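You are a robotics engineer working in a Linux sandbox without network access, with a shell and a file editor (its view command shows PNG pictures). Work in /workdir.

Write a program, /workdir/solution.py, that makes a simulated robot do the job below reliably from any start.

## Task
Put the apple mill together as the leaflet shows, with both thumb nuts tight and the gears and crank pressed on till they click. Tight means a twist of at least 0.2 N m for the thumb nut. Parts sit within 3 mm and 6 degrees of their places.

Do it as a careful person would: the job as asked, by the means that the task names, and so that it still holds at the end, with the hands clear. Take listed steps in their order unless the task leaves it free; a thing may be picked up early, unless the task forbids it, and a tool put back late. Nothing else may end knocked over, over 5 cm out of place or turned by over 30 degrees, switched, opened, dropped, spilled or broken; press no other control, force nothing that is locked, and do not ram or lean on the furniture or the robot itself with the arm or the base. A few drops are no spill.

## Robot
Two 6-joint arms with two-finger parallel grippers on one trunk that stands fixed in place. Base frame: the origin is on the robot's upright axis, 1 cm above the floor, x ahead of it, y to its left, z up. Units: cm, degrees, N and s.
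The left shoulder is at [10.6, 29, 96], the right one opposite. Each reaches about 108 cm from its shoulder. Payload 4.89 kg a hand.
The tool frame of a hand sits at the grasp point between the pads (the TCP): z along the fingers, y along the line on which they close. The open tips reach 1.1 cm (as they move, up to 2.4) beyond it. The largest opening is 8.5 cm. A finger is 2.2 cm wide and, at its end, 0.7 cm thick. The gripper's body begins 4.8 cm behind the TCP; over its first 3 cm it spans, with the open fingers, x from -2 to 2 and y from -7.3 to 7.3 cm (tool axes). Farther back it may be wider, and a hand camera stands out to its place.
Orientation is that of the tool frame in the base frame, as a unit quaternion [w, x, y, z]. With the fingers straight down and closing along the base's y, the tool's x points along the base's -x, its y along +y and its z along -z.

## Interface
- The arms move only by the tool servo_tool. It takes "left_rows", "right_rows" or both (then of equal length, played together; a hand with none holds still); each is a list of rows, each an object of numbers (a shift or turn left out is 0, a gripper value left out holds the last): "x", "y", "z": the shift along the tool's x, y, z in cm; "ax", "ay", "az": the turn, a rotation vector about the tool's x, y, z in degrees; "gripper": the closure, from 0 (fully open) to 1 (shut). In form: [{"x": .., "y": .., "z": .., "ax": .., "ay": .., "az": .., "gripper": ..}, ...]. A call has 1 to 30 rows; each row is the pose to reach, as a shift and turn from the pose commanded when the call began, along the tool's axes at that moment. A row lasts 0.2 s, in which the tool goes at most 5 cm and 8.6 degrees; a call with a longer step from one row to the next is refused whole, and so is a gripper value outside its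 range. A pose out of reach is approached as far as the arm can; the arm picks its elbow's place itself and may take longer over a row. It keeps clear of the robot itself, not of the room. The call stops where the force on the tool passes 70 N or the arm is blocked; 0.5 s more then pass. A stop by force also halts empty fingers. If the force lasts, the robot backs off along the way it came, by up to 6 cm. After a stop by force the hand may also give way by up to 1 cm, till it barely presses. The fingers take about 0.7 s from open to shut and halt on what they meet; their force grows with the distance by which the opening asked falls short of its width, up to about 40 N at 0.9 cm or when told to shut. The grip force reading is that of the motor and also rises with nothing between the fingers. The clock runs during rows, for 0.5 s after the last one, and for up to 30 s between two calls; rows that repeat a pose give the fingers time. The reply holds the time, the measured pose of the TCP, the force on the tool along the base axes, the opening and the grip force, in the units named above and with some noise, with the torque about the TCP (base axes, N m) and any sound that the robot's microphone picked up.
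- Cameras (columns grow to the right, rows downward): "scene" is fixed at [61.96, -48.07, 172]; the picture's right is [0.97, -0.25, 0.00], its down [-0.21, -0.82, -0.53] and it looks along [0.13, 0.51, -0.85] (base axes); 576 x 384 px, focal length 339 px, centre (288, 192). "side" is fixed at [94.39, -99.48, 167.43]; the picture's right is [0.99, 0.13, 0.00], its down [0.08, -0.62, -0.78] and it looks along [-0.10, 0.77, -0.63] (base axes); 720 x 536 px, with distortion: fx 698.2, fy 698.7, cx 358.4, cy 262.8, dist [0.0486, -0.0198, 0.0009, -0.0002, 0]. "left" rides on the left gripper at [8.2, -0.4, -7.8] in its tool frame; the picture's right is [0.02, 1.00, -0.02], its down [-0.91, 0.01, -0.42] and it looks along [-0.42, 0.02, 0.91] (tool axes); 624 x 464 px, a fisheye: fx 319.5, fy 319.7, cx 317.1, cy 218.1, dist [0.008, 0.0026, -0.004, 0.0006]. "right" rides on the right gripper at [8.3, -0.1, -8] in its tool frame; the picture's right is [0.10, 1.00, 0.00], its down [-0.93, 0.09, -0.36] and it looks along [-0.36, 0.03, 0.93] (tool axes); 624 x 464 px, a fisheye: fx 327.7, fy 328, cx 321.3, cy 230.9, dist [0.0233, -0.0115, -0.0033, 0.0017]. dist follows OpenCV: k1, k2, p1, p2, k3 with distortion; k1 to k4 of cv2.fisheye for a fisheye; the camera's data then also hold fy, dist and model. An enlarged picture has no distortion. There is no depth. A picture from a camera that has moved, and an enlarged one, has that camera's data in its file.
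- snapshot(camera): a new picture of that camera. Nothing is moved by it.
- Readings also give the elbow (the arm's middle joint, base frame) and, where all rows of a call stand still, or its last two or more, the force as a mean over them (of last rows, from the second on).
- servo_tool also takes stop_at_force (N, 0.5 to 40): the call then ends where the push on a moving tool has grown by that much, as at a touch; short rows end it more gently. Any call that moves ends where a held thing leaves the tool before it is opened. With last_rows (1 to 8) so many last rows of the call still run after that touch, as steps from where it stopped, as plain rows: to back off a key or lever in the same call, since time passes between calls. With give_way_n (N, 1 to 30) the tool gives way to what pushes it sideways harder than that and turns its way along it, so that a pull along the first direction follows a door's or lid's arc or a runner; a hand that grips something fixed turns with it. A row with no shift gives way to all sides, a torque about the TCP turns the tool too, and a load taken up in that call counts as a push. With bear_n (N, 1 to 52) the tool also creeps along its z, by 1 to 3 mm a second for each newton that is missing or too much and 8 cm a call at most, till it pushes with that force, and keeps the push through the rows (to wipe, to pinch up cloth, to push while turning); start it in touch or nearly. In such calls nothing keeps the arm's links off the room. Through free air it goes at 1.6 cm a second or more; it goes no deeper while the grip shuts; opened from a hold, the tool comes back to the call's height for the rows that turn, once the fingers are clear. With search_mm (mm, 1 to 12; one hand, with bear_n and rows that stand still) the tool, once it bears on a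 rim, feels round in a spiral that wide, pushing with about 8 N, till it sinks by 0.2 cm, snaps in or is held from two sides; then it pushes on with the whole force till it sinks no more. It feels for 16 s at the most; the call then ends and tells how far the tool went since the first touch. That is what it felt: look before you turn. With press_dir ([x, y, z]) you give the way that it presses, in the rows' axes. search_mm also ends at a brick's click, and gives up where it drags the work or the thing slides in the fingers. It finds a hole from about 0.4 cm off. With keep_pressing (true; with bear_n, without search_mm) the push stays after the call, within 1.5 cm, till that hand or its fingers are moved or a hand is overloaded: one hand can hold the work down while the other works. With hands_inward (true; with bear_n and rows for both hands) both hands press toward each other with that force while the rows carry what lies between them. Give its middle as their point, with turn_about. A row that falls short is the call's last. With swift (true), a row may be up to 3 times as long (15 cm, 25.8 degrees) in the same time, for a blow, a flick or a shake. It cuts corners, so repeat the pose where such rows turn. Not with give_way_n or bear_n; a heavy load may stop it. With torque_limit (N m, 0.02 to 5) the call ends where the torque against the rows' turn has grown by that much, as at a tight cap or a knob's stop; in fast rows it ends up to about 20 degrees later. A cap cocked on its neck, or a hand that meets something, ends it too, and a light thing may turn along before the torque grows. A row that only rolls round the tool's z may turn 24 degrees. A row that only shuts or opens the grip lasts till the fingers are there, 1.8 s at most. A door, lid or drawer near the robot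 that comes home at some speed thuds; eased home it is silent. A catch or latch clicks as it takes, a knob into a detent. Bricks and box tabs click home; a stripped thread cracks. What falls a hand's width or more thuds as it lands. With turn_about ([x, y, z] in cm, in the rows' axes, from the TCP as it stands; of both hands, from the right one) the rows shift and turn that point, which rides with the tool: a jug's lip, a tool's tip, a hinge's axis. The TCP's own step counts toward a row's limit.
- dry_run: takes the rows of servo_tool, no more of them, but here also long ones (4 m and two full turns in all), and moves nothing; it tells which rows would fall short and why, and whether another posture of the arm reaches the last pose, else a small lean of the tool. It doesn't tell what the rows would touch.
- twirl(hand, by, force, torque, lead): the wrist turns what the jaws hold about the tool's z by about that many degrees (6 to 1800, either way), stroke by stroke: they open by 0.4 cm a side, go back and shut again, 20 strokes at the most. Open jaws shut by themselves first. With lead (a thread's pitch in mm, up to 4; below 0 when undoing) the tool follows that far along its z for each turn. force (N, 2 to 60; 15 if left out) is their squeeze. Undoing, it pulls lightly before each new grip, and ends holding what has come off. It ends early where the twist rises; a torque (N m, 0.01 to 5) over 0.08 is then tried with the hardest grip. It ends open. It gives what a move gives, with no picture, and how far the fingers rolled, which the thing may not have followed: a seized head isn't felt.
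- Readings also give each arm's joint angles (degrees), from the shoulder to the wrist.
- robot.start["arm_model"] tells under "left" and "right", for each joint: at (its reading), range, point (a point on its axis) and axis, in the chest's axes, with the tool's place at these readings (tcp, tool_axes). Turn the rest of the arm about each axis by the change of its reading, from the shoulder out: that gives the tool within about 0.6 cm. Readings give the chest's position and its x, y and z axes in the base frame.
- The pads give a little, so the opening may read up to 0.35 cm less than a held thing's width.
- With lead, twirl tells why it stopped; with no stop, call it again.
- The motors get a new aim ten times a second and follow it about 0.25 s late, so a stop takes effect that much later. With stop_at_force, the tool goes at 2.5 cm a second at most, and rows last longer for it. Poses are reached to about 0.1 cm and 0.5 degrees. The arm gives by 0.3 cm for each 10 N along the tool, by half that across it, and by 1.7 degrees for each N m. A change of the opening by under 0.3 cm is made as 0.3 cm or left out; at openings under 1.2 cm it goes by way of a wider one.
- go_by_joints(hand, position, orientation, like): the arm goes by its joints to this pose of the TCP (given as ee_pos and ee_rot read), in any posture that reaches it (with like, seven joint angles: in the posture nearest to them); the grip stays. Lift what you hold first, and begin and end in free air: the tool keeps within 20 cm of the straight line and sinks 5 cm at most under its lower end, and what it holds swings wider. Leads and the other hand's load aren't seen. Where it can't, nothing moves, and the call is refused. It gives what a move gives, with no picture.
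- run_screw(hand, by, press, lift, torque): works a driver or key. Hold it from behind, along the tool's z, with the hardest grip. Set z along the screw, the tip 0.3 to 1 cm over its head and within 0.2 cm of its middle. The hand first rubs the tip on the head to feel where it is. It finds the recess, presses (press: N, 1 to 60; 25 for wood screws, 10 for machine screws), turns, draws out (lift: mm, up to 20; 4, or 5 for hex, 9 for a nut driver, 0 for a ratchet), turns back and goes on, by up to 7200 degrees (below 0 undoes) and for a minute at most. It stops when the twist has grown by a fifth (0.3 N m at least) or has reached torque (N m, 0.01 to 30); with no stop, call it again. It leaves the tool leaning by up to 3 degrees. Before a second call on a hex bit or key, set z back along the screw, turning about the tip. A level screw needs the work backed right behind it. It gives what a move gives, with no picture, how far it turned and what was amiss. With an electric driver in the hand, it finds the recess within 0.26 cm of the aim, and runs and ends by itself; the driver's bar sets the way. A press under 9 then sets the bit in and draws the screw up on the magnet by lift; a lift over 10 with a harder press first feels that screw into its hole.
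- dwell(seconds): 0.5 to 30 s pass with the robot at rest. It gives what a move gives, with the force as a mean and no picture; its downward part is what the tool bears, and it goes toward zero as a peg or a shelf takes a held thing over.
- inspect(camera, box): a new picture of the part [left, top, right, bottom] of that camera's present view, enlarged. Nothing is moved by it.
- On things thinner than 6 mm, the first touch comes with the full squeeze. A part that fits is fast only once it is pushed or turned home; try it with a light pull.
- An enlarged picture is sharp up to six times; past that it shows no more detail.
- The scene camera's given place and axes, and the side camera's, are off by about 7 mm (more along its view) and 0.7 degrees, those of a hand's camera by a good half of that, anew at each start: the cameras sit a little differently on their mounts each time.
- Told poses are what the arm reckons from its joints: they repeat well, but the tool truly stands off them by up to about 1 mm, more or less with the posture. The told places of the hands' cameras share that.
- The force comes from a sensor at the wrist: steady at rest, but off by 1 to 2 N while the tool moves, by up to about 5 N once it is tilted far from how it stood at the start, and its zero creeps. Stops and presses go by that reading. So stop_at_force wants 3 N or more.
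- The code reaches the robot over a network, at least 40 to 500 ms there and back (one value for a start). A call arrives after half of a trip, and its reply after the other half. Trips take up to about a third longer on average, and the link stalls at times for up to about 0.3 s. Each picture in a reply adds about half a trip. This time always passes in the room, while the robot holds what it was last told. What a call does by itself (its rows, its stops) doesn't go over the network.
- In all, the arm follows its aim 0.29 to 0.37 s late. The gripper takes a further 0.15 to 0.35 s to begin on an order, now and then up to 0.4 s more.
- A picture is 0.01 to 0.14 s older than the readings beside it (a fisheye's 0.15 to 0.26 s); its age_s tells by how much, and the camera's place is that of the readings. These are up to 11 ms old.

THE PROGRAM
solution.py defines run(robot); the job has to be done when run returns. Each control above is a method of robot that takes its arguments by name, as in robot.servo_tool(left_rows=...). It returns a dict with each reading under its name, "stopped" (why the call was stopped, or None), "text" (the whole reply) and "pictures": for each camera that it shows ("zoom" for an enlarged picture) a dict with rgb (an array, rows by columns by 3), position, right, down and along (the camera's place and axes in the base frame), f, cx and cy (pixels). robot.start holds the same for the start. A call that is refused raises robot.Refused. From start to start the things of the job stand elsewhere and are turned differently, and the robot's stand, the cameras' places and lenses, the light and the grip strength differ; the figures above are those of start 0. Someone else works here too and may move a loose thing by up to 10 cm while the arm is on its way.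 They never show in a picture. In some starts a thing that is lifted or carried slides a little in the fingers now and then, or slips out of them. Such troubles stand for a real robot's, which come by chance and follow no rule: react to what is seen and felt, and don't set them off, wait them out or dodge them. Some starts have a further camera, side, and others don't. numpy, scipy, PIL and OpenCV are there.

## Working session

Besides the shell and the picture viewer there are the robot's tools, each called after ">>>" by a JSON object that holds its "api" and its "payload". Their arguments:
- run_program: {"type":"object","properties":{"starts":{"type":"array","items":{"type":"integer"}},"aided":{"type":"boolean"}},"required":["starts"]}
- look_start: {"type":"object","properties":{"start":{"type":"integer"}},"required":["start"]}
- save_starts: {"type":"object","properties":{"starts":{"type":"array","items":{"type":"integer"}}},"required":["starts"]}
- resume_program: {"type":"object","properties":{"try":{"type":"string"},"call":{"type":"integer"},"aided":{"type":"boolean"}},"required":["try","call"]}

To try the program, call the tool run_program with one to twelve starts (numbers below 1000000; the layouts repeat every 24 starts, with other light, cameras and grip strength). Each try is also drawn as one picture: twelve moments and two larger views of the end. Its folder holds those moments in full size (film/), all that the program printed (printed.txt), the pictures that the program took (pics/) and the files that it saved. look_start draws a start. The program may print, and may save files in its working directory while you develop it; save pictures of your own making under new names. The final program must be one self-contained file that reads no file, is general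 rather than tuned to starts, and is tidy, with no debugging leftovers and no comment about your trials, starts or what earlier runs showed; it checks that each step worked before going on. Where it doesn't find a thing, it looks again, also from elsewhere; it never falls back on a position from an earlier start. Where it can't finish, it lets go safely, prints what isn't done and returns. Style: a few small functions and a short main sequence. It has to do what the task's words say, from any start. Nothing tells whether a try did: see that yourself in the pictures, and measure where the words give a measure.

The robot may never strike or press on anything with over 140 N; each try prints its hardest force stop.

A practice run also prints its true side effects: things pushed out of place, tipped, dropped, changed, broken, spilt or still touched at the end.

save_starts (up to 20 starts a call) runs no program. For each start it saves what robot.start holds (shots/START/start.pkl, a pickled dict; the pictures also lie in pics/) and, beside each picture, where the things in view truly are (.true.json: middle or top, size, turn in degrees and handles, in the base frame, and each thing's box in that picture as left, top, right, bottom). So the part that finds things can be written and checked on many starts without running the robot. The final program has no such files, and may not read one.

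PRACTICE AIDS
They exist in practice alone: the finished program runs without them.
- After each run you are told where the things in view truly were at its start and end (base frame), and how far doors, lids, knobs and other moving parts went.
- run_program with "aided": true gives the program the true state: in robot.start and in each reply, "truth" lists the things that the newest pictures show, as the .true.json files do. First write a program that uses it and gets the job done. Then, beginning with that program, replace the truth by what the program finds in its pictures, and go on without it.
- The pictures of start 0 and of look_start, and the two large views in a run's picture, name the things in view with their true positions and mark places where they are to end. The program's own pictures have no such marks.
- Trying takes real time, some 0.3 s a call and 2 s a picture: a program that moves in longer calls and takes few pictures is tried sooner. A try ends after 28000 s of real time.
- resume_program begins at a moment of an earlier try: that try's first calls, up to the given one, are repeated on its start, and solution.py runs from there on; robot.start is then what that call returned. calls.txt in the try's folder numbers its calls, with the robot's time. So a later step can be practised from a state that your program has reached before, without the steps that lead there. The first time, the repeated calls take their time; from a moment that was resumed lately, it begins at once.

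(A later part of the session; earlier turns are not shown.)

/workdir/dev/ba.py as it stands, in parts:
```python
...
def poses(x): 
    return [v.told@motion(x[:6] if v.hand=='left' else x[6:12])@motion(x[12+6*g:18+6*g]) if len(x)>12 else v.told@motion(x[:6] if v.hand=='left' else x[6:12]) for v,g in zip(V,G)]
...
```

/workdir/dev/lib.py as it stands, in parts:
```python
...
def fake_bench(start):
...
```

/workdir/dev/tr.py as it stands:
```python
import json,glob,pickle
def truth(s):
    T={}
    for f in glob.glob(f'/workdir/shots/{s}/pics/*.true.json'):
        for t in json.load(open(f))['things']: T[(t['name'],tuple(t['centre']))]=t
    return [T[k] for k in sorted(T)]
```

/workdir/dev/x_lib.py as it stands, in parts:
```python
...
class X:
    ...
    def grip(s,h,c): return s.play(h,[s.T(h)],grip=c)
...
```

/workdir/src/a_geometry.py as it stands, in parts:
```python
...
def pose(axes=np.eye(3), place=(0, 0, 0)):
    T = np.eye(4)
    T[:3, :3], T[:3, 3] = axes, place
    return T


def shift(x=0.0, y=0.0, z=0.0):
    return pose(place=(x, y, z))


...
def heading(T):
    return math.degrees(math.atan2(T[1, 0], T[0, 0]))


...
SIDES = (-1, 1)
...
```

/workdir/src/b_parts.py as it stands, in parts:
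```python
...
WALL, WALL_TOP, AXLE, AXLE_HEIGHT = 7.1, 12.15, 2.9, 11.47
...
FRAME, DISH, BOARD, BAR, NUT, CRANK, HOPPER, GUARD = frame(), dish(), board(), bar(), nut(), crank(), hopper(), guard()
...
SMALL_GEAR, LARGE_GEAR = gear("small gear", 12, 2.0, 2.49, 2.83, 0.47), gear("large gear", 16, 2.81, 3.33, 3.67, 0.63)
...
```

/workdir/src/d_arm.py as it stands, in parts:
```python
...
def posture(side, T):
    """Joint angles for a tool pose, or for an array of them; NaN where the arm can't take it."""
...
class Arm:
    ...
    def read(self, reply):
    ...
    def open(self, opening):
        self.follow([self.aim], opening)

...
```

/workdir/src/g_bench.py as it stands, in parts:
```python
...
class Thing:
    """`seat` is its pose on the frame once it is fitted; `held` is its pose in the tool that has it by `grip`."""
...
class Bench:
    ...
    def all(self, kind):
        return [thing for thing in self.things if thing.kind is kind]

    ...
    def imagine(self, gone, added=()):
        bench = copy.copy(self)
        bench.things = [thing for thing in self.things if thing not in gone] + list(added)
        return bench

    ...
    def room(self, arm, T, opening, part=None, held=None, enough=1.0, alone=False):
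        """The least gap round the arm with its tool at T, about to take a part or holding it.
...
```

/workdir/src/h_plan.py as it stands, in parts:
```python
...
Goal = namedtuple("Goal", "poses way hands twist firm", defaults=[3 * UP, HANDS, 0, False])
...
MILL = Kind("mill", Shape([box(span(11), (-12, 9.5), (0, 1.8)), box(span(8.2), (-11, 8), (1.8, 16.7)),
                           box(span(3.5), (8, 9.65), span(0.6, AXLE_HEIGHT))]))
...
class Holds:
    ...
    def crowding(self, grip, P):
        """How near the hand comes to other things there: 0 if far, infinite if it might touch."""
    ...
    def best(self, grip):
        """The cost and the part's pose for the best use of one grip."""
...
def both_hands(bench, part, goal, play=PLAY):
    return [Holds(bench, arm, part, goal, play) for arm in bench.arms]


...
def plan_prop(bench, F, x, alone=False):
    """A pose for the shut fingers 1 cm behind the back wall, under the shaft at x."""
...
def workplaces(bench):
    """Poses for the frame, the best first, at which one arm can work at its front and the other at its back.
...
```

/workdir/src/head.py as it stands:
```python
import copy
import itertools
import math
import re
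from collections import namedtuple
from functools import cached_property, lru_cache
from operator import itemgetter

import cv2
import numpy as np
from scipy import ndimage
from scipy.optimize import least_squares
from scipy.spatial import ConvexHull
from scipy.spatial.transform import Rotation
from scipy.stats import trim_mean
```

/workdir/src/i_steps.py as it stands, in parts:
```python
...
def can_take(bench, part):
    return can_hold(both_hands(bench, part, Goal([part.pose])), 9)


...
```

```bash
cd /workdir && cat src/i_steps.py src/j_main.py; cat dev/dbg.py dev/wrap.py dev/resume.py
```

```text
# ---------------------------------------------------------------- carrying parts

def pinched(part, place, angle):
    """Uncertainty of a held part, in its own axes: it can only slide along the pads."""
    closing = abs(part.held[1, :3])
    return np.r_[place * (1 - closing) + 0.05 * closing, 0.6 * (1 - closing) + angle * closing]


def take(bench, plan):
    arm, part, grip = plan.arm, plan.part, plan.grip
    log('plan', part.kind.name, arm.side, round(plan.cost, 1), 'direct' if plan.direct else 'stopover', plan.end[:3, 3], 'tool z', (plan.start @ grip.pose)[:3, 2], (plan.end @ grip.pose)[:3, 2])  #dbg
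    bench.park(bench.other(arm))
    bench.put(part, plan.start)
    bench.travel(arm, part.pose @ grip.pose @ shift(z=-BACK), grip.width + PLAY)
    bench.confirm(part, arm.look(), lying(part.pose, 0.3, 15 / part.shape.radius))
    T = part.pose @ grip.pose
    if not (arm.slide(T @ shift(z=-5)) and arm.slide(T, 0.5, stop_at_force=6)):
        raise Trouble(f"the fingers met something on their way to the {part.kind.name}")
    arm.open(0)
    if abs(arm.opening - grip.width) > min(0.45, 0.5 * grip.width):
        raise Trouble(f"the fingers missed the {part.kind.name}")
    along_pads = motion(numbers(inv(arm.pose) @ T) * (1, 0, 1, 0, 1, 0))
    arm.load, part.grip, part.held = part, grip, along_pads @ inv(grip.pose)
    if not arm.slide(shift(z=3) @ arm.aim, 0.5, stop_at_force=35 if part.kind is FRAME else 16):
        let_go(bench, arm)
        raise Trouble(f"the {part.kind.name} is caught on something")
    bench.put(part, arm.pose @ part.held)


def see_load(bench, arm, view):
    """Measures how the load sits in the fingers; it may have slid in them."""
    part = arm.load
    bench.put(part, arm.pose @ part.held)
    still = bench.measure(part, [view], pinched(part, 0.08, 0.5), coarse=False)
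    slid = bench.measure(part, [view], pinched(part, 0.5, 5))
    if slid.score > still.score + 0.15 and slid.count > 40:
        log('    SLID')  #dbg
        bench.put(part, slid.pose)
        part.held = inv(arm.pose) @ part.pose


def let_go(bench, arm):
    part, arm.load = arm.load, None
    bench.put(part, arm.pose @ part.held)
    arm.open(max(arm.opening, part.grip.width + RELEASE))
    arm.slide(arm.aim @ shift(z=-BACK))


def set_down(bench, arm, spot):
    part = arm.load
    bench.travel(arm, shift(z=3) @ spot @ inv(part.held))
    see_load(bench, arm, arm.look())
    T = spot @ inv(part.held)
    if arm.slide(shift(z=0.6) @ T, 0.5, stop_at_force=6):
        arm.slide(shift(z=-0.5) @ T, 0.1, stop_at_force=14 if part.kind is FRAME else 4)
    let_go(bench, arm)
    bench.put(part, spot)
    bench.confirm(part, arm.look(), lying(spot, 0.3, 15 / part.shape.radius))


def fetch(bench, part, goal, depth=0):
    """Gets the part into a hand that can bring it to the goal."""
    for _ in range(5):
        plan = plan_carry(bench, part, goal)
        if plan is NO_PLAN:
            make_room(bench, part, goal, depth)
            continue
        take(bench, plan)
        if plan.direct:
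            return plan
        set_down(bench, plan.arm, plan.end)
    raise Trouble(f"the {part.kind.name} can't be brought to its place")


def make_room(bench, part, goal, depth):
    """Moves aside a neighbour that keeps the hands from the part or from its goal."""
    ends = [(part.shape, T) for T in (part.pose, goal.poses[0])]
    near = sorted((thing for thing in bench.loose() if thing is not part),
                  key=lambda thing: min(gap(*end, thing.shape, thing.pose, 30) for end in ends))
    for count, thing in enumerate(near if depth < 2 else (), 1):
        if plan_carry(bench.imagine(near[:count]), part, goal) is not NO_PLAN:
            space = Shape(lathe((-15, part.shape.radius + 8), (15, part.shape.radius + 8)))
            keep_out = [(space, shift(*T[:3, 3])) for _, T in ends] + [(WORKROOM, bench.workplace)]
            return move_aside(bench, thing, keep_out, depth + 1)
    raise Trouble(f"there is no way to move the {part.kind.name}")


def move_aside(bench, part, keep_out, depth=0):
    """Puts the part down elsewhere, with as much room round it as can be had."""
    for room in (8, 4, 2):
        goal = Goal(list(itertools.islice(free_spots(bench, part, (70, part.pose[1, 3]), keep_out, room), 30)))
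        if goal.poses and plan_carry(bench, part, goal).cost < STOPOVER:
            break
    if not goal.poses:
        raise Trouble(f"there is no room for the {part.kind.name}")
    plan = fetch(bench, part, goal, depth)
    set_down(bench, plan.arm, plan.end)


def can_take(bench, part):
    return can_hold(both_hands(bench, part, Goal([part.pose])), 9)


def stand_frame(bench):
    """Stands the frame where both arms can work on it, after moving the parts that it would cover or hem in."""
    frame, loose = bench.frame, bench.loose()
    bare, parts = bench.imagine(loose), [thing for thing in bench.things if thing.kind.grips]
    takes = both_hands(bare, frame, Goal([frame.pose]))
    for place, blockers in workplaces(bench):
        then = bench.imagine(parts, [Thing(MILL, place)])
        if any(plan_prop(then, place, s * AXLE, alone=True) is None for s in SIDES):
            continue
        blockers += [part for part in parts if part not in [frame, *blockers] and not can_take(then, part)]
        stays = np.allclose(place, frame.pose)
        if all(part in loose and can_take(bare, part) for part in blockers) and (
                stays or best_carry(takes, both_hands(bare, frame, Goal([place]))).cost < 6):
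            bench.workplace = place
            for part in blockers:
                move_aside(bench, part, [(WORKROOM, place)])
            if not stays:
                plan = fetch(bench, frame, Goal([place]))
                set_down(bench, plan.arm, plan.end)
            return
    raise Trouble("there is no place to work on the frame")


def empty_hand(bench, arm):
    """Puts down what the hand holds, or draws it back from what it may stand round, and parks it."""
    part = arm.load
    if part:
        for spot in itertools.islice(free_spots(bench, part, arm.pose[:2, 3]), 300):
            cost, end = Holds(bench, arm, part, Goal([spot]), RELEASE).best(part.grip)
            if cost < 9:
                set_down(bench, arm, end)
                break
    elif bench.table and arm.pose[2, 3] < bench.table + 28 and bench.room(arm, arm.pose, arm.opening, enough=2) < 2:
        arm.open(arm.opening + RELEASE)
        arm.slide(arm.aim @ shift(z=-5), 0.5, stop_at_force=10)
    bench.park(arm)


# ---------------------------------------------------------------- fitting parts

OUT = np.array([0.0, -1.0, 0.0])
FIRST_TURN = 120
STANDING = np.array([0.2, 0.2, 0.08, 0.2, 0.2, 0.6])

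# The kind of part, where it goes on the frame, and the way out from there. So far along that way it is
# well clear of the frame (entry), about to touch it (hover), and as far in as it goes freely (stop).
Seat = namedtuple("Seat", "kind pose way entry hover stop", defaults=[0.0])


def prop(bench, x):
    """Sets the shut fingers against the back wall, behind a shaft, so that the frame can't give way."""
    F = bench.frame.pose
    arm, T = rear_arm(bench, F), plan_prop(bench, F, x)
    if T is None:
        raise Trouble("the other hand can't get behind the frame")
    arm.open(0)
    bench.travel(arm, T @ shift(z=-4))
    arm.slide(T, 0.5, stop_at_force=5)
    arm.slide(shift(*F[:3, :3] @ OUT * 2.4) @ T, 0.1, stop_at_force=4)


class Fitting:
    """A held part on its way into its seat."""

    def __init__(self, bench, plan, seat):
        self.bench, self.arm, self.part, self.seat = bench, plan.arm, plan.part, seat
        self.place, self.arm.clicked = inv(bench.frame.pose) @ plan.end, False

    def tool(self, distance):
        return self.bench.frame.pose @ shift(*self.seat.way * distance) @ self.place @ inv(self.part.held)

    def distance(self):
        return (inv(self.bench.frame.pose) @ self.arm.pose @ self.part.held - self.place)[:3, 3] @ self.seat.way

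    def inward(self):
        return self.bench.frame.pose[:3, :3] @ -self.seat.way

    def sight(self, slack=1):
        view = self.arm.look()
        see_load(self.bench, self.arm, view)
        self.bench.confirm(self.bench.frame, view, STANDING * (slack, slack, 1, 1, 1, slack))

    def line_up(self):
        self.bench.travel(self.arm, self.tool(self.seat.entry))
        self.sight(2)
        for _ in range(3):
            self.arm.slide(self.tool(self.seat.hover), 0.5, stop_at_force=6)
            self.sight()
            log('    hover off', numbers(inv(self.tool(self.seat.hover) @ self.part.held) @ self.part.pose))  #dbg
            if np.less(apart(self.part.pose, self.tool(self.seat.hover) @ self.part.held), (0.1, 0.55)).all():
                break

    def is_in(self):
        log('    distance', round(self.distance(), 2))  #dbg
        return self.distance() < self.seat.stop + 0.18

    def withdraw(self):
        """Draws the part out again; False if it holds fast."""
        way = self.inward() * min(0, self.distance() - self.seat.entry)
        return self.arm.slide(shift(*way) @ self.arm.aim, 0.15, stop_at_force=4 if self.seat.stop else 10)

    def insert(self):
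        for attempt in range(3):
            self.line_up()
            checkpoint(self.bench, 'hover ' + self.part.kind.name)  #dbg
            self.arm.slide(self.tool(self.seat.stop - 0.3), 0.2 if self.seat.way is UP else 0.12, stop_at_force=6)
            if attempt or not self.is_in():
                self.arm.feel(self.inward())
            self.sight()
            if self.is_in() and (self.part.kind is not NUT or self.start_thread()):
                return
            self.withdraw()
        raise Trouble(f"the {self.part.kind.name} doesn't go into its place")

    def start_thread(self):
        """Turns the nut on without letting go of it, and tries it with a light pull."""
        nut, held = shift(z=-0.12) @ self.arm.pose @ self.part.held, self.part.held
        self.arm.follow([nut @ turn("z", -angle) @ inv(held) for angle in range(0, FIRST_TURN + 1, 8)])
        self.arm.slide(self.arm.pose)
        return not self.withdraw() and self.is_in()

    def tighten(self):
        self.place = self.place @ turn("z", -FIRST_TURN)
        height, self.part.held = self.distance(), inv(self.part.grip.pose)
        self.arm.open(self.part.grip.width + RELEASE)
        self.arm.slide(self.tool(height), 0.2)
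        for _ in range(5):
            self.arm.call("twirl", hand=self.arm.side, by=1800, torque=0.35, lead=1.25)
            if "torque asked for" in self.arm.stopped and self.distance() < height - 0.3:
                return
        let_go(self.bench, self.arm)
        raise Trouble("the thumb nut doesn't come tight")

    def push(self, most):
        """Pushes harder and harder, till the part clicks home or the frame gives way."""
        start, before = self.arm.pose, self.arm.force
        for depth in np.arange(0.4, 3, 0.2):
            if self.arm.clicked or apart(start, self.arm.pose)[0] > most / 40 or norm(self.arm.force - before) > most:
                break
            self.arm.slide(shift(*self.inward() * depth) @ start)
        self.arm.slide(self.arm.pose)

    def press(self):
        self.push(10)
        if not self.arm.clicked:
            helper = self.bench.other(self.arm)
            self.sight(2)
            prop(self.bench, self.place[0, 3])
            self.push(50)
            helper.slide(shift(*self.inward() * 1.5) @ helper.aim @ shift(z=-3), 1)
        if not self.arm.clicked and self.withdraw():
            raise Trouble(f"the {self.part.kind.name} doesn't click home")

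    def leave(self):
        """Lets go, and checks that the part sits in its place."""
        bench, part = self.bench, self.part
        let_go(bench, self.arm)
        view, part.seat = self.arm.look(), self.place
        bench.confirm(bench.frame, view, STANDING * (3, 3, 1, 1, 1, 3))
        found = bench.measure(part, [view], (0.15, 0.15, 0.15, 1.5, 1.5, 1.5))
        log('   seated', part.kind.name, round(found.score, 2), numbers(inv(part.pose) @ found.pose))  #dbg
        if part.kind is SMALL_GEAR:
            part.seat = part.seat @ turn("z", heading(inv(part.pose) @ found.pose))
        checkpoint(bench, 'done ' + part.kind.name)  #dbg


def mount(bench, seat):
    """Fits the part for this seat; of two alike, it takes the one that lies more to the seat's side."""
    F = bench.frame.pose
    loose = [part for part in bench.all(seat.kind) if part.seat is None]
    if not loose:
        raise Trouble(f"the {seat.kind.name} is not to be seen")
    part = max(loose, key=lambda part: part.pose[1, 3] * (F @ seat.pose - F)[1, 3])
    goal = Goal([F @ seat.pose], F[:3, :3] @ seat.way * seat.entry, HANDS if seat.way is UP else [bench.other(rear_arm(bench, F)).side],
                FIRST_TURN * (seat.kind is NUT), True)
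    for thing in bench.loose() if seat.way is OUT else ():
        if thing.kind in (HOPPER, CRANK) and thing is not part and gap(thing.shape, thing.pose, WORKROOM, F) < 0:
            move_aside(bench, thing, [(WORKROOM, F)])
    fitting = Fitting(bench, fetch(bench, part, goal), seat)
    try:
        fitting.insert()
        if seat.kind is NUT:
            fitting.tighten()
        elif seat.way is OUT:
            fitting.press()
    except Trouble:
        if fitting.arm.load:
            fitting.withdraw()
        raise
    fitting.leave()
# ---------------------------------------------------------------- the job

def on_shaft(x, y):
    return shift(x, y, AXLE_HEIGHT) @ turn("x", 90)


def meshing(small):
    """The large gear's place, turned so that its teeth go between those of the small one."""
    angle = heading(turn("x", -90) @ small.seat)
    return on_shaft(AXLE, -8.15) @ turn("z", (180 - 12 * angle) / 16)


def seats(bench):
    """The leaflet's steps in their order; each is worked out when its turn has come."""
    yield Seat(DISH, shift(z=1.45), UP, 13, 1.2)
    far_first = ((LONG_ROLLER, AXLE), (SHORT_ROLLER, -AXLE))[::1 if bench.frame.pose[0, 0] > 0 else -1]
    for kind, x in sorted(far_first, key=lambda roller: not any(can_take(bench, part) for part in bench.all(roller[0]))):
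        yield Seat(kind, shift(x, 0, AXLE_HEIGHT), UP, 5.5, 1.8)
    yield from (Seat(BOARD, shift(6.6 * s, 0, 8.05), UP, 7.1, 4.5) for s in SIDES)
    yield from (Seat(BAR, shift(0, WALL * s, WALL_TOP), UP, 5.2, 2.55) for s in SIDES)
    yield from (Seat(NUT, shift(0, WALL * s, 13.35), UP, 4, 1.35, 0.78) for s in SIDES)
    yield Seat(SMALL_GEAR, on_shaft(-AXLE, -8.15), OUT, 6, 3.1, 0.2)
    yield Seat(LARGE_GEAR, meshing(bench.all(SMALL_GEAR)[0]), OUT, 8, 5.4, 0.2)
    yield Seat(CRANK, on_shaft(AXLE, -11.1), OUT, 5.3, 2.4, 0.2)
    yield Seat(HOPPER, shift(z=14.48), UP, 5.2, 2.7)
    yield Seat(GUARD, bench.all(HOPPER)[0].seat @ shift(z=7.2), UP, 4.5, 1.7)


def clear_hands(bench):
    for arm in sorted(bench.arms, key=lambda arm: arm.load is not None):
        empty_hand(bench, arm)


def persist(bench, step, *arguments):
    """Does a step; after a mishap it clears the hands, looks over the table and begins the step anew."""
    for attempt in range(5):
        try:
            if attempt or bench.frame is None:
                clear_hands(bench)
                bench.survey()
                checkpoint(bench, 'survey')  #dbg
            step(bench, *arguments)
            return True
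        except Trouble as trouble:
            log('TROUBLE', trouble)  #dbg
            print(f"Mishap: {trouble}.")
    return False


def run(robot):
    bench = Bench(robot)
    done = persist(bench, stand_frame) and all(persist(bench, mount, seat) for seat in seats(bench))
    clear_hands(bench)
    print("done" if done else "not done")
import time, pickle
np.set_printoptions(suppress=True, linewidth=200, precision=2)
LOG = open('log.txt', 'w')
T0 = time.time()
SHOTS = []
CALLS = [0]
def log(*a): print(f'{time.time() - T0:5.0f}', *a, file=LOG, flush=True)
def trace(arm, tool, aim, arguments):
    CALLS[0] += 1
    rows = arguments.get(arm.side + '_rows', [])
    err = numbers(inv(aim) @ arm.pose) if aim is not None else ''
    extra = {k: v for k, v in arguments.items() if not k.endswith('_rows')}
    log(f'  #{CALLS[0]}', arm.side[0], tool if tool != 'servo_tool' else '', len(rows), extra or '', 'at', arm.pose[:3, 3], 'err', err, 'F', arm.force, 'w', arm.opening, arm.stopped or '')
    for l in arm.text.split('\n'):
        if l.strip() and not l.startswith(('left_', 'right_', 'clock', 'chest')) and 'joints allow' not in l: log('       >', l)
def keep(arm, picture, reply):
    CALLS[0] += 1
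    SHOTS.append(dict(side=arm.side, pic=dict(picture, rgb=cv2.imencode('.png', np.asarray(picture['rgb']))[1]), pose=arm.pose, opening=arm.opening, correction=arm.correction, mount=arm.mount, truth=reply.get('truth'), call=CALLS[0]))
    log(f'  #{CALLS[0]}', arm.side[0], 'shot', len(SHOTS) - 1)
def dump(): pickle.dump(SHOTS, open('shots.pkl', 'wb'))
FITS = []
def drawn(views, thing, found, others): FITS.append(dict(shot=len(SHOTS) - 1, name=thing.kind.name, expected=thing.pose, pose=found.pose, score=found.score))
STATES = {}
def checkpoint(bench, tag):
    STATES[CALLS[0]] = dict(tag=tag, things=[(t.kind.name, t.pose, t.seat, (t.held, t.grip and t.kind.grips.index(t.grip))) for t in bench.things], table=bench.table, tabletop=bench.tabletop,
        arms=[dict(mounts=a.mounts[:], correction=a.correction, aim=a.aim, load=a.load and bench.things.index(a.load)) for a in bench.arms])
    log('checkpoint', CALLS[0], tag)
def dump(): pickle.dump(SHOTS, open('shots.pkl', 'wb')); pickle.dump(dict(states=STATES, fits=FITS), open('states.pkl', 'wb'))
def kinds(): return {k.name: k for k in globals().values() if isinstance(k, Kind)}
def restore(bench, state):
    K = kinds(); bench.things = []
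    for name, T, seat, grip in state['things']:
        t = Thing(K[name], T); t.seat = seat; bench.things.append(t)
        if isinstance(grip, tuple) and grip[1] is not None: t.held, t.grip = grip[0], t.kind.grips[grip[1]]
    bench.table, bench.tabletop, bench.frame = state['table'], state.get('tabletop', shift(84.2, 29, 73.15) @ turn('z', 14.9)), bench.all(FRAME)[0]
    for a, s in zip(bench.arms, state['arms']):
        a.mounts, a.correction, a.load = s['mounts'][:], s['correction'], None if s['load'] is None else bench.things[s['load']]
        a.mount = motion(trim_mean(a.mounts, 0.25))
STATE = None
class Proxy:
    def __init__(s, robot): s.robot = robot; s.start = robot.dwell(seconds=0.5); CALLS[0] += 1
    def __getattr__(s, name): return getattr(s.robot, name)
def resumed(robot):
    b = Bench(Proxy(robot)); restore(b, STATE); return b
import traceback
_run = run
def run(robot):
    try: _run(robot)
    except Exception: log(traceback.format_exc()); print(traceback.format_exc()[-600:])
    dump()
import traceback
def run(robot):
    try:
        b = resumed(robot)
        for seat in itertools.islice(seats(b), FROM or len(b.fitted()), None): mount(b, seat)
        clear_hands(b)
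    except Exception: log(traceback.format_exc()); print(traceback.format_exc()[-600:])
    dump()
```

```bash
cd /workdir && cat dev/lib.py dev/plan_test.py dev/pt.sh dev/lg.sh dev/see.py dev/sub.py dev/sv.py dev/fails.py; ls runs runs/019*
```

```text
import glob,os,pickle,sys,time
_cwd=os.getcwd();os.makedirs('/tmp/w',exist_ok=True);os.chdir('/tmp/w')
for _f in ['/workdir/src/head.py','/workdir/dev/dbg.py']+sorted(glob.glob('/workdir/src/?_*.py')): exec(compile(open(_f).read(),_f,'exec'))
os.chdir(_cwd)
def shots(run):
    f=glob.glob(f'/workdir/runs/{run}/shots.pkl')[0];L=pickle.load(open(f,'rb'))
    for s in L: s['pic']=dict(s['pic'],rgb=cv2.imdecode(s['pic']['rgb'],1))
    return L
def view_of(s,correction=None):
    c=s['correction'] if correction is None else correction
    return View(s['pic'],c,[(jaws(round(s['opening'],1)),inv(s['mount']@c))],s['side'])
def draw(view,items,color=(0,255,0),k=1,im=None):
    if im is None: im=cv2.resize(view.rgb,None,fx=k,fy=k,interpolation=cv2.INTER_CUBIC)
    for i,(sh,T) in enumerate(items):
        e=view.edges(sh,T,[a for j,a in enumerate(items) if j!=i])
        for p,q in zip(view.project(apply(T,e[:,:3]-.06*e[:,3:])),view.project(apply(T,e[:,:3]+.06*e[:,3:]))):
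            cv2.line(im,tuple(((p+.5)*k*16-8).astype(int)),tuple(((q+.5)*k*16-8).astype(int)),color,1,cv2.LINE_AA,4)
    return im
def sheet(ims,cols,out='/tmp/m.png',sc=1):
    h=max(i.shape[0] for i in ims);w=max(i.shape[1] for i in ims);W=np.zeros((h*((len(ims)+cols-1)//cols),w*cols,3),np.uint8)
    for k,i in enumerate(ims): W[h*(k//cols):h*(k//cols)+i.shape[0],w*(k%cols):w*(k%cols)+i.shape[1]]=i
    cv2.imwrite(out,cv2.resize(W,None,fx=sc,fy=sc,interpolation=cv2.INTER_AREA)[...,::-1])
sys.path.insert(0,'/workdir/dev')
from tr import truth
class FakeArm:
    def __init__(s,side):
        s.side=side;s.pose=s.aim=mirrored(side,PARKED);s.joints=posture(side,s.pose);s.opening=8.5;s.load=None
        s.mount=pose(Rotation.from_matrix(np.array([[.0,1,0],[-.91,.0,-.42],[-.42,.0,.91]]).T).as_matrix(),(8.3,-.1,-8));s.housing=housing(s.mount)
def fake_bench(start):
    b=Bench.__new__(Bench);b.arms=[FakeArm(s) for s in HANDS];K=kinds();TR=truth(start);b.things=[]
    b.table=[t['foot_top_z'][0] for t in TR if t['name']=='mill frame'][0]
    for t in TR:
        k=K[t['name'].replace('mill ','')];st=k.stances[0]
        if k is CRANK: st=k.stances[2] if t['foot_top_z'][1]-t['foot_top_z'][0]>4 else k.stances[0]
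        T=turn('z',t['yaw'])@st;m=apply(T,k.shape.middle);b.things.append(Thing(k,shift(t['centre'][0]-m[0],t['centre'][1]-m[1],b.table)@T))
    b.frame=b.all(FRAME)[0];c=b.all(CRANK)[0]
    if min(gap(c.shape,c.pose,*o) for o in b.besides(c))<1 and abs(c.pose[2,2])<.5:
        m=apply(c.pose,c.shape.middle)*(1,1,0);c.pose=max((shift(*m)@turn('z',a)@shift(d)@shift(*-m)@c.pose for a in range(0,360,30) for d in(0,2)),key=lambda T:min(gap(c.shape,T,*o,2) for o in b.besides(c)))
    if not b.all(REST):
        A,B=b.all(LONG_ROLLER)[0].pose,b.all(SHORT_ROLLER)[0].pose;b.things.append(Thing(REST,shift(*(B-A)[:2,3]/2,-4)@A))
    T,L=pickle.load(open('/workdir/dev/tables.pkl','rb'))[start%24]
    if start%24 in(2,5,6):
        C=apply(inv(T),np.vstack([apply(t.pose,t.shape.corners) for t in b.things]));T=T@shift(C[:,0].min()+34,apply(inv(T),b.frame.pose[:3,3])[1])
        if start%24==2: L=T@shift(14,-5)
    b.tabletop=shift(z=b.table-T[2,3])@T;b.things+=[Thing(LEAFLET,shift(z=b.table-L[2,3])@L),Thing(CRATE,b.tabletop@shift(25,53)@turn('z',90))]
    return b

def topmap(b,k=5):
    im=np.full((170*k,100*k,3),255,np.uint8);px=lambda P:np.int32(np.c_[(P[:,0]-35)*k,(85-P[:,1])*k])
    for t in b.things:
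        for so in t.shape.solids: cv2.polylines(im,[cv2.convexHull(px(apply(t.pose,np.vstack(so[:2]))))],1,(0,0,0) if t.seat is None else (0,140,0),1)
    for a in b.arms:
        for sh in(jaws(round(a.opening,1)),a.housing):
            for so in sh.solids: cv2.polylines(im,[cv2.convexHull(px(apply(a.pose,np.vstack(so[:2]))))],1,(255,0,0),1)
        B,R=arm_balls(a.side,a.joints)
        for p,r in zip(px(B),R): cv2.circle(im,tuple(map(int,p)),int(r*k),(255,170,170),1)
    cv2.polylines(im,[px(apply(b.tabletop,TABLE.shape.solids[0].low))],1,(100,100,255),1)
    return im

def synthetic(seed):
    while True:
        b=synthetic1(seed);seed+=120000
        if max(np.hypot(p[0]-6,abs(p[1])-42)-2*(t.kind in(HOPPER,GUARD)) for t in b.things if t.kind.grips for p in [apply(t.pose,t.shape.middle)])<105: return b
def synthetic1(seed):
    r=np.random.default_rng(seed);SMALL=(NUT,SMALL_GEAR,LARGE_GEAR,CRANK)
    if not os.path.exists('/tmp/pool.pkl'):
        pickle.dump([apply(inv(b.tabletop)@t.pose,t.shape.middle)[:2] for s in range(12) for b in [fake_bench(s)] for t in b.things if t.kind in SMALL],open('/tmp/pool.pkl','wb'))
    pool=pickle.load(open('/tmp/pool.pkl','rb'));b=fake_bench(seed%12)
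    top=inv(shift(r.uniform(-104,-88),r.uniform(-9,9),-b.table)@turn('z',r.uniform(-15,15)));M=top@inv(b.tabletop);b.tabletop=top
    for t in b.things: t.pose=M@t.pose
    small=[t for t in b.things if t.kind in SMALL];b.things=[t for t in b.things if t not in small]
    ok=lambda t,T,g=1.3:on_table(top,apply(T,t.shape.corners),.5) and all(gap(t.shape,T,*o,2)>g for o in b.besides(t))
    for t in b.things:
        if t.kind in(FRAME,HOPPER,DISH,BAR,BOARD,GUARD):
            for k in range(30):
                m=t.shape.middle*(1,1,0);a=r.uniform(-15,15)+(r.choice([0,0,0,90,180,-90]) if t.kind is FRAME else r.normal()*15)
                T=shift(*r.normal(size=2)*2.5)@t.pose@shift(*m)@turn('z',a)@shift(*-m)
                if ok(t,T): t.pose=T;break
    for t in small:
        while True:
            T=turn('z',r.uniform(0,360))@t.kind.stances[r.integers(len(t.kind.stances) if t.kind is CRANK else 1)%3]
            T=top@shift(*(pool[r.integers(len(pool))]+r.normal(size=2)*2-apply(T,t.shape.middle)[:2]))@T
            if ok(t,T) and all(norm(apply(T,t.shape.middle)[:2]-apply(o.pose,o.shape.middle)[:2])>7 for o in b.things if o.shape.radius>6): t.pose=T;b.things.append(t);break
    return b
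# plan_test.py starts...: the whole job on a fake bench (planning and routes only)
exec(open('/workdir/dev/lib.py').read())
V='-v' in sys.argv
log=(lambda *a:print('   ',*a)) if V else (lambda *a:0)
def setp(a,T): a.pose=a.aim=T;a.joints=posture(a.side,T);assert not np.isnan(a.joints).any(),'unreachable'
def follow(a,poses,opening=None,**k):
    for T in poses:
        q=a.joints;setp(a,T);assert abs(a.joints-q).max()<60,('jump',q,a.joints)
    if opening is not None: a.opening=max(opening,a.target) if opening==0 else opening
    return True
FakeArm.follow=follow;FakeArm.slide=Arm.slide;FakeArm.open=Arm.open;FakeArm.look=lambda s:None;FakeArm.target=0
Bench.confirm=lambda *a:None
def see_load(b,arm,v): b.put(arm.load,arm.pose@arm.load.held)
_take=take;NOTES=[]
def take(b,plan): plan.arm.target=plan.grip.width;NOTES.append(f"{plan.part.kind.name.split()[-1][:3]}{plan.arm.side[0].upper()}{plan.cost:.0f}{'' if plan.direct else '>'}");_take(b,plan);plan.arm.target=0
def press(s):
    h=s.bench.other(s.arm);prop(s.bench,s.place[0,3]);h.slide(shift(*s.inward()*2.1)@h.aim@shift(z=-3),1)
def insert(s): s.line_up();s.arm.slide(s.tool(0))
def leave(s): let_go(s.bench,s.arm);s.part.seat=s.place
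Fitting.press=press;Fitting.insert=insert;Fitting.leave=leave;Fitting.tighten=lambda s:0
for a in [a for a in sys.argv[1:] if a[0]!='-']:
    s=int(a);b=fake_bench(s) if s<100 else synthetic(s);t=time.time();NOTES.clear()
    F=b.frame.pose
    try:
        stand_frame(b)
        for seat in seats(b): mount(b,seat)
        clear_hands(b);res='ok'
    except (Trouble,AssertionError) as e:
        res=f'FAIL {e}';cv2.imwrite(f'/tmp/fail_{a}.png',cv2.putText(topmap(b,4),a,(5,25),0,1,(0,0,0),2))
        if V: import traceback;traceback.print_exc()
    G=b.frame.pose
    print(a,F[:2,3].round(),round(heading(F)),'->',G[:2,3].round(),round(heading(G)),' '.join(NOTES),res,round(time.time()-t),'s',flush=True)
#!/bin/bash
# pt.sh "starts for core 1" "starts for core 2"
cd /workdir; export OMP_NUM_THREADS=1 OPENBLAS_NUM_THREADS=1
(timeout 570 python3 dev/plan_test.py $1 > /tmp/r0.txt 2>&1 & timeout 570 python3 dev/plan_test.py $2 > /tmp/r1.txt 2>&1; wait); cat /tmp/r0.txt /tmp/r1.txt
#!/bin/bash
# lg.sh run : compact log
f=$(ls -d /workdir/runs/$1*/log.txt | head -1)
grep -v -e "> stopped" -e " shot " $f | sed -e 's/the force on the tool changed by as much as was asked.*/TOUCH/' -e 's/ (\(left\|right\) hand)//' -e "s/{'stop_at_force': \([0-9.]*\)}/sf\1/" -e 's/  */ /g' -e 's/\[ /[/g' -e 's/ \]/]/g' -e 's/-0\.\([] ]\)/0\1/g' -e 's/\([[ -]\)0\./\1./g' | cut -c1-${2:-220}
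# see.py run shot[:zoom]... : overlays of the fits made on those shots
exec(open('/workdir/dev/lib.py').read())
run=glob.glob(f'/workdir/runs/{sys.argv[1]}*')[0].split('/')[-1];L=shots(run);FT=pickle.load(open(f'/workdir/runs/{run}/states.pkl','rb'))['fits'];K=kinds();ims=[]
for a in sys.argv[2:]:
    raw=a.endswith('r');a=a.rstrip('r');n,k=(a.split(':')+['1'])[:2];n=int(n);k=float(k);v=view_of(L[n]);fs={f['name']:f for f in FT if f['shot']==n}
    items=[(K[f['name']].shape,f['pose']) for f in fs.values()]
    im=draw(v,[] if raw else items,k=k)
    if k>1:
        small=min(items,key=lambda i:i[0].radius) if items else None
        c=v.project(apply(small[1],small[0].middle[None]))[0] if small else v.project(apply(L[n]['pose'],np.array([[0,0,2.]])))[0]
        x,y=np.clip(c*k-(312,232),0,np.array(im.shape[1::-1])-(624,464)).astype(int);im=im[y:y+464,x:x+624].copy()
    cv2.putText(im,str(n),(5,18),0,.6,(255,255,0),2);ims.append(im)
sheet(ims,min(len(ims),2 if len(ims)<5 else 3),sc=1 if len(ims)<5 else .8)
def sub(f,a,b):
    f='/workdir/src/'+[x for x in __import__('os').listdir('/workdir/src') if x.startswith(f+'_')][0] if len(f)==1 else f
    s=open(f).read();assert s.count(a)==1,(f,a,s.count(a));open(f,'w').write(s.replace(a,b))
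exec(open('/workdir/dev/lib.py').read())
def survey_of(run):
    f=f'/tmp/sv_{run}.pkl';L=shots(run+'*')
    L=[s for s in L if s['pose'][2,3]>107.5 and s['pose'][2,3]<110.5][:14]
    views=[view_of(s,np.eye(4)) for s in L]
    if not os.path.exists(f):
        c,P=calibrate(views);pickle.dump((c,P,[v.pose for v in views]),open(f,'wb'))
    c,P,ps=pickle.load(open(f,'rb'))
    for v,p in zip(views,ps): v.pose=p
    over=((P[:,:2]>WORKSPACE[0])&(P[:,:2]<WORKSPACE[1])).all(1)&(P[:,2]>40)
    return views,P,commonest(P[over,2],.12)
import cv2,sys,numpy as np
cv2.imwrite('/tmp/m.png',np.hstack([cv2.imread(f'/tmp/fail_{a}.png')[:,:350] for a in sys.argv[1:]])[...,::-1])
runs:
002_start0
003_start5
004_start0
005_start0
006_start0
007_start0
008_start0
010_start0
012_start3
013_start1
013_start34
013_start4
013_start7
013_start8
014_start3
015_start3
016_start3
017_start3
018_start3
019_start3

runs/019_start3:
calls.txt
film
film.png
log.txt
pics
printed.txt
shots.pkl
solution.py
states.pkl
```

View /workdir/start0/pics/000_side.png

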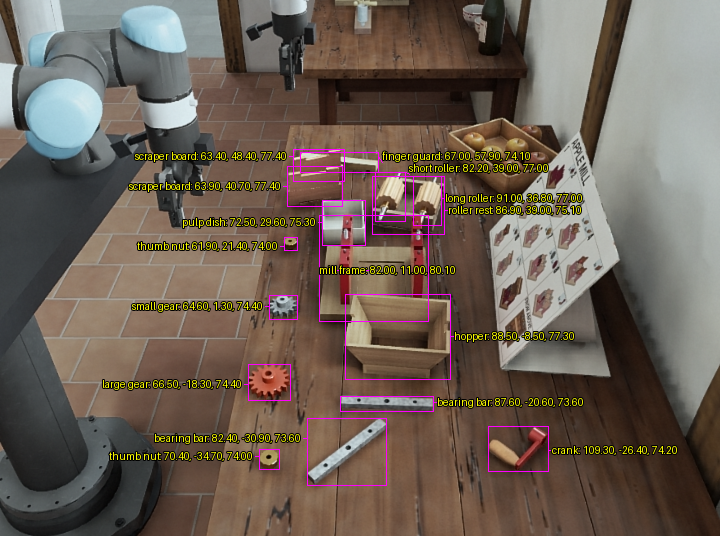

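```bash
cd /workdir && ls pics runs/002*/pics runs/004*/pics | head -60; ls /tmp/*.png /tmp/*.pkl 2>/dev/null | head -40
```

```text
pics:

runs/004_start0/pics:
003_zoom.png
/tmp/cal_012_start3.pkl
/tmp/cal_013_start1.pkl
/tmp/cal_013_start34.pkl
/tmp/cal_013_start4.pkl
/tmp/cal_013_start7.pkl
/tmp/cal_013_start8.pkl
/tmp/fail_0.png
/tmp/fail_0m.png
/tmp/fail_1.png
/tmp/fail_10.png
/tmp/fail_101.png
/tmp/fail_102.png
/tmp/fail_10m.png
/tmp/fail_11.png
/tmp/fail_111.png
/tmp/fail_112.png
/tmp/fail_113.png
/tmp/fail_116.png
/tmp/fail_11m.png
/tmp/fail_124.png
/tmp/fail_126.png
/tmp/fail_127.png
/tmp/fail_129.png
/tmp/fail_130.png
/tmp/fail_132.png
/tmp/fail_134.png
/tmp/fail_140.png
/tmp/fail_148.png
/tmp/fail_159.png
/tmp/fail_1m.png
/tmp/fail_4.png
/tmp/fail_4m.png
/tmp/fail_5.png
/tmp/fail_6.png
/tmp/fail_6m.png
/tmp/fail_7.png
/tmp/fail_8.png
/tmp/found_012_start3.pkl
/tmp/found_013_start1.pkl
/tmp/found_013_start34.pklls: cannot access 'runs/002*/pics': No such file or directory
```

```bash
cd /workdir && dev/pt.sh "0 1 2 3 4 5" "6 7 8 9 10 11"
```

```text
0 [83. 11.] -84 -> [83. 11.] -84  FAIL there is no place to work on the frame 79 s
1 [ 94. -18.] -14 -> [ 94. -18.] -14  FAIL there is no place to work on the frame 17 s
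2 [ 87. -10.] -165 -> [ 70. -14.] 180 geaR0 nutL0 nutL0 fraR0 disL0 rolR0 rolR3 boaL2 boaL1 barR2 barR2 nutL1 nutL8> nutR1 geaL5 geaR13> geaL6 craR18> craL6 hopL1 guaL0 ok 16 s
3 [73. 25.] -170 -> [73. 25.] -170 disL0 rolL0 rolL3 boaL1 boaL1 barL3 barR3 nutL1 nutL1 geaL5 geaL6 craR19> craL7 hopL1 guaL0 ok 10 s
4 [84. 19.] -75 -> [74. 16.] -150 nutL0 fraL0 disL0 rolL0 rolL6 boaL1 boaL1 hopL2 barR5 barR3 nutL1 nutL1 geaL5 geaL6 craR17> craL6 hopL1 guaL0 ok 13 s
5 [81. -4.] -98 -> [66. -2.] 180 geaL0 nutL0 fraL0 disL0 rolL3 rolL3 boaL1 boaL1 barR5 barR2 nutL1 nutR1 hopR1 geaL5 geaL6 craR23> craL8 hopR1 guaL0 ok 14 s
6 [ 84. -11.] -98 -> [70. -6.] -15 disL0 nutL0 fraR0 disL0 rolR0 rolR3 boaL1 boaR1 barR2 barR4 nutR1 nutL1 hopR1 geaR6 geaR6 craR6 hopR1 guaL0 ok 13 s
7 [ 91. -27.] -94 -> [ 78. -22.] -15 nutR0 fraR0 disR3 rolR0 rolR3 boaL2 boaR1 barR2 barR2 nutR1 nutR1 geaR5 geaR6 craR17> craR6 hopL2 guaR0 ok 9 s
8 [88. 20.] 96 -> [72. 18.] -15 geaR0 nutL0 fraL0 disL0 rolL0 rolL3 boaL1 boaL1 barR2 barR6 nutR1 nutL1 geaR5 geaR6 craL17> craR6 hopL1 guaL0 ok 10 s
9 [83. 16.] -81 -> [78. 16.] -150 fraL0 disL0 rolL0 rolL4 boaL1 boaL1 barR4 barR5 nutL2 nutR8> nutL1 geaL5 geaR13> geaL6 craR18> craL6 hopL2 guaL0 ok 13 s
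10 [85. -8.] -92 -> [ 72. -10.] 180 geaL0 nutL0 fraR0 disL0 rolR0 rolR3 boaR1 boaL1 barR2 barR3 nutL1 nutR1 geaL6 geaL6 craR24> craL17> craL6 hopL1 guaL0 ok 14 s
11 [82. -8.] -81 -> [ 70. -10.] 180 geaR0 fraL0 disL0 rolL0 rolL3 boaL1 boaL1 barR2 barR2 hopR1 nutR9> nutL1 nutR1 geaR12> geaL5 geaR13> geaL6 craR14> craL6 hopR1 guaL0 ok 21 s
```

```bash
cd /workdir && cat > /tmp/t1.py <<'EOF'
exec(open('/workdir/dev/lib.py').read())
log=lambda *a:0
for s in (0,1):
    bench=fake_bench(s)
    frame, loose = bench.frame, bench.loose()
    bare, parts = bench.imagine(loose), [thing for thing in bench.things if thing.kind.grips]
    takes = both_hands(bare, frame, Goal([frame.pose]))
    for n,(place, blockers) in zip(range(4),workplaces(bench)):
        then = bench.imagine(parts, [Thing(MILL, place)])
        print(s,place[:2,3],round(heading(place)),[plan_prop(then, place, s * AXLE, alone=True) is None for s in SIDES],[b.kind.name for b in blockers],[(part.kind.name,min(h.best(g)[0] for h in both_hands(then,part,Goal([part.pose])) for g in h.bounds)) for part in parts if part not in [frame, *blockers] and not can_take(then, part)])
EOF
python3 /tmp/t1.py; python3 dev/fails.py 0 1
```

```text
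0 [72.  8.] -165 [False, False] ['small gear'] [('crank', inf)]
0 [74.  8.] -165 [False, False] ['small gear'] [('crank', inf)]
0 [72. 10.] 15 [False, False] ['small gear'] [('crank', inf)]
0 [74. 18.] -30 [False, False] ['pulp dish', 'thumb nut'] [('crank', inf)]
1 [ 72. -16.] -15 [False, False] ['crank'] [('small gear', inf)]
1 [ 72. -18.] -15 [False, False] ['crank'] [('small gear', inf)]
1 [ 74. -18.] 180 [False, False] ['crank'] [('small gear', inf)]
1 [ 76. -20.] -150 [False, False] ['crank'] [('small gear', inf)]
```

View /workdir/runs/004_start0/pics/003_zoom.png

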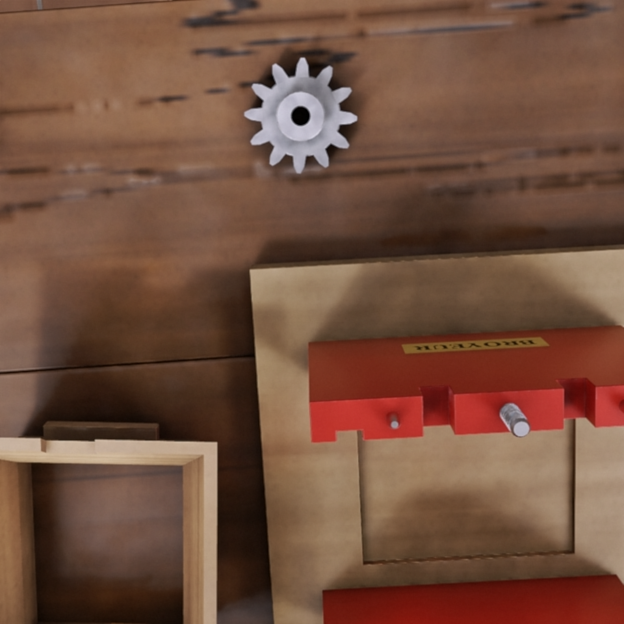

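```bash
cd /workdir && ls runs/00[2-8]*/ runs/00[2-8]*/pics 2>/dev/null | head -80; ls -t /tmp/*.png | head -60
```

```text
runs/002_start0/:
calls.txt
film.png
printed.txt
solution.py

runs/003_start5/:
calls.txt
film.png
printed.txt
solution.py

runs/004_start0/:
calls.txt
film.png
log.pkl
pics
printed.txt
solution.py

runs/004_start0/pics:
003_zoom.png

runs/005_start0/:
calls.txt
film.png
log.txt
printed.txt
solution.py

runs/006_start0/:
calls.txt
film.png
log.txt
printed.txt
solution.py

runs/007_start0/:
calls.txt
film.png
log.pkl
log.txt
printed.txt
solution.py

runs/008_start0/:
calls.txt
film.png
log.pkl
log.txt
printed.txt
solution.py
/tmp/m.png
/tmp/fail_1.png
/tmp/fail_0.png
/tmp/fail_112.png
/tmp/fail_101.png
/tmp/fail_159.png
/tmp/fail_148.png
/tmp/fail_140.png
/tmp/fail_134.png
/tmp/fail_116.png
/tmp/fail_132.png
/tmp/fail_113.png
/tmp/fail_130.png
/tmp/fail_111.png
/tmp/fail_129.png
/tmp/fail_127.png
/tmp/fail_102.png
/tmp/fail_126.png
/tmp/fail_124.png
/tmp/fail_11.png
/tmp/fail_0m.png
/tmp/fail_6.png
/tmp/fail_4.png
/tmp/fail_4m.png
/tmp/fail_10.png
/tmp/fail_11m.png
/tmp/fail_10m.png
/tmp/fail_1m.png
/tmp/fail_6m.png
/tmp/m2.png
/tmp/fail_5.png
/tmp/fail_8.png
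/tmp/fail_7.png
/tmp/m1.png
```

View /tmp/m.png

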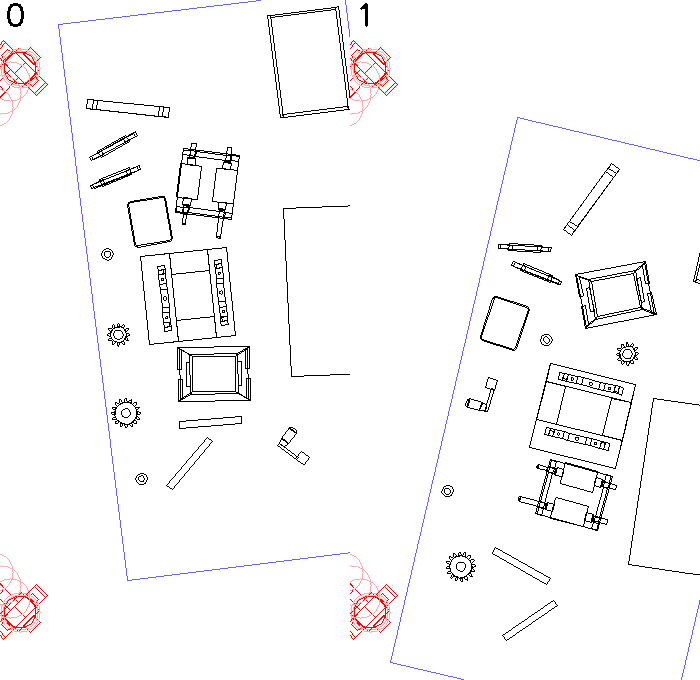

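```bash
cd /workdir && cat > /tmp/t1.py <<'EOF'
exec(open('/workdir/dev/lib.py').read())
log=lambda *a:0
for s,K in ((0,CRANK),(1,SMALL_GEAR)):
    bench=fake_bench(s)
    part=bench.all(K)[0]
    print(part.pose[:3,3])
    then=bench.imagine([t for t in bench.things if t.kind.grips])
    for h in both_hands(then,part,Goal([part.pose])):
        fin=[(g,b) for g,b in h.bounds.items() if np.isfinite(b.min())]
        print(h.arm.side,len(fin))
        for g,b in fin[:5]:
            P=h.poses[b.argmin()];T=P@g.pose
            print(b.min(),T[:3,2],h.crowding(g,P),then.room(h.arm,T,g.width+1.6,part,alone=True),then.room(h.arm,T,g.width,part,alone=True),posture(h.arm.side,T))
        tools = h.poses @ np.array([grip.pose for grip in part.kind.grips])[:, None]
        q=posture(h.arm.side,tools);print(np.nanmax(q[...,2]),np.nanmax(posture(h.arm.side,shift(z=3)@tools)[...,2]),np.nanmax(posture(h.arm.side,tools@shift(z=-9))[...,2]))
EOF
python3 /tmp/t1.py
```

```text
[109.97 -30.45  74.3 ]
left 0
nan nan nan
right 4
2.6060826647473423 [ 0.5  -0.06 -0.86] inf -1.0 -1.0 [  4.07  83.15  20.25 133.51  95.28 126.04]
2.6060826647473423 [ 0.5  -0.06 -0.86] inf -1.0 -1.0 [  4.07  83.15  20.25 133.51  95.28 -53.96]
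1.7281187653992454 [ 0.61  0.16 -0.77] inf -1.0 -1.0 [  0.47  77.97  36.49 152.99  80.88 123.33]
1.7281187653992454 [ 0.61  0.16 -0.77] inf -1.0 -1.0 [  0.47  77.97  36.49 152.99  80.88 -56.67]
36.48549095098186 37.49121506547484 58.00225655347707
[104.4  -3.5  73.9]
left 0
7.5280227795456325 14.694101769974488 53.42125056691217
right 10
4.163682703140057 [ 0.73  0.46 -0.5 ] inf -1.0 -1.0 [  9.43  86.59  29.56 174.14  70.59 -11.74]
3.1381994104880544 [ 0.65  0.41 -0.64] 0.0 1.0 1.0 [ 10.09  84.09  27.41 159.38  73.39 -14.49]
5.864968546312755 [ 0.65  0.41 -0.64] 0.0 1.0 1.0 [ 10.09  84.09  27.41 159.38  73.39 165.51]
4.466101955659227 [ 0.55  0.34 -0.77] 0.0 1.0 1.0 [ 10.86  86.28  16.01 140.34  76.6  -16.5 ]
6.84604195261986 [ 0.55  0.34 -0.77] 0.0 1.0 1.0 [ 10.86  86.28  16.01 140.34  76.6  163.5 ]
29.561927752069188 32.22497038714354 60.43061326626302/tmp/t1.py:15: RuntimeWarning: All-NaN slice encountered
  q=posture(h.arm.side,tools);print(np.nanmax(q[...,2]),np.nanmax(posture(h.arm.side,shift(z=3)@tools)[...,2]),np.nanmax(posture(h.arm.side,tools@shift(z=-9))[...,2]))
```

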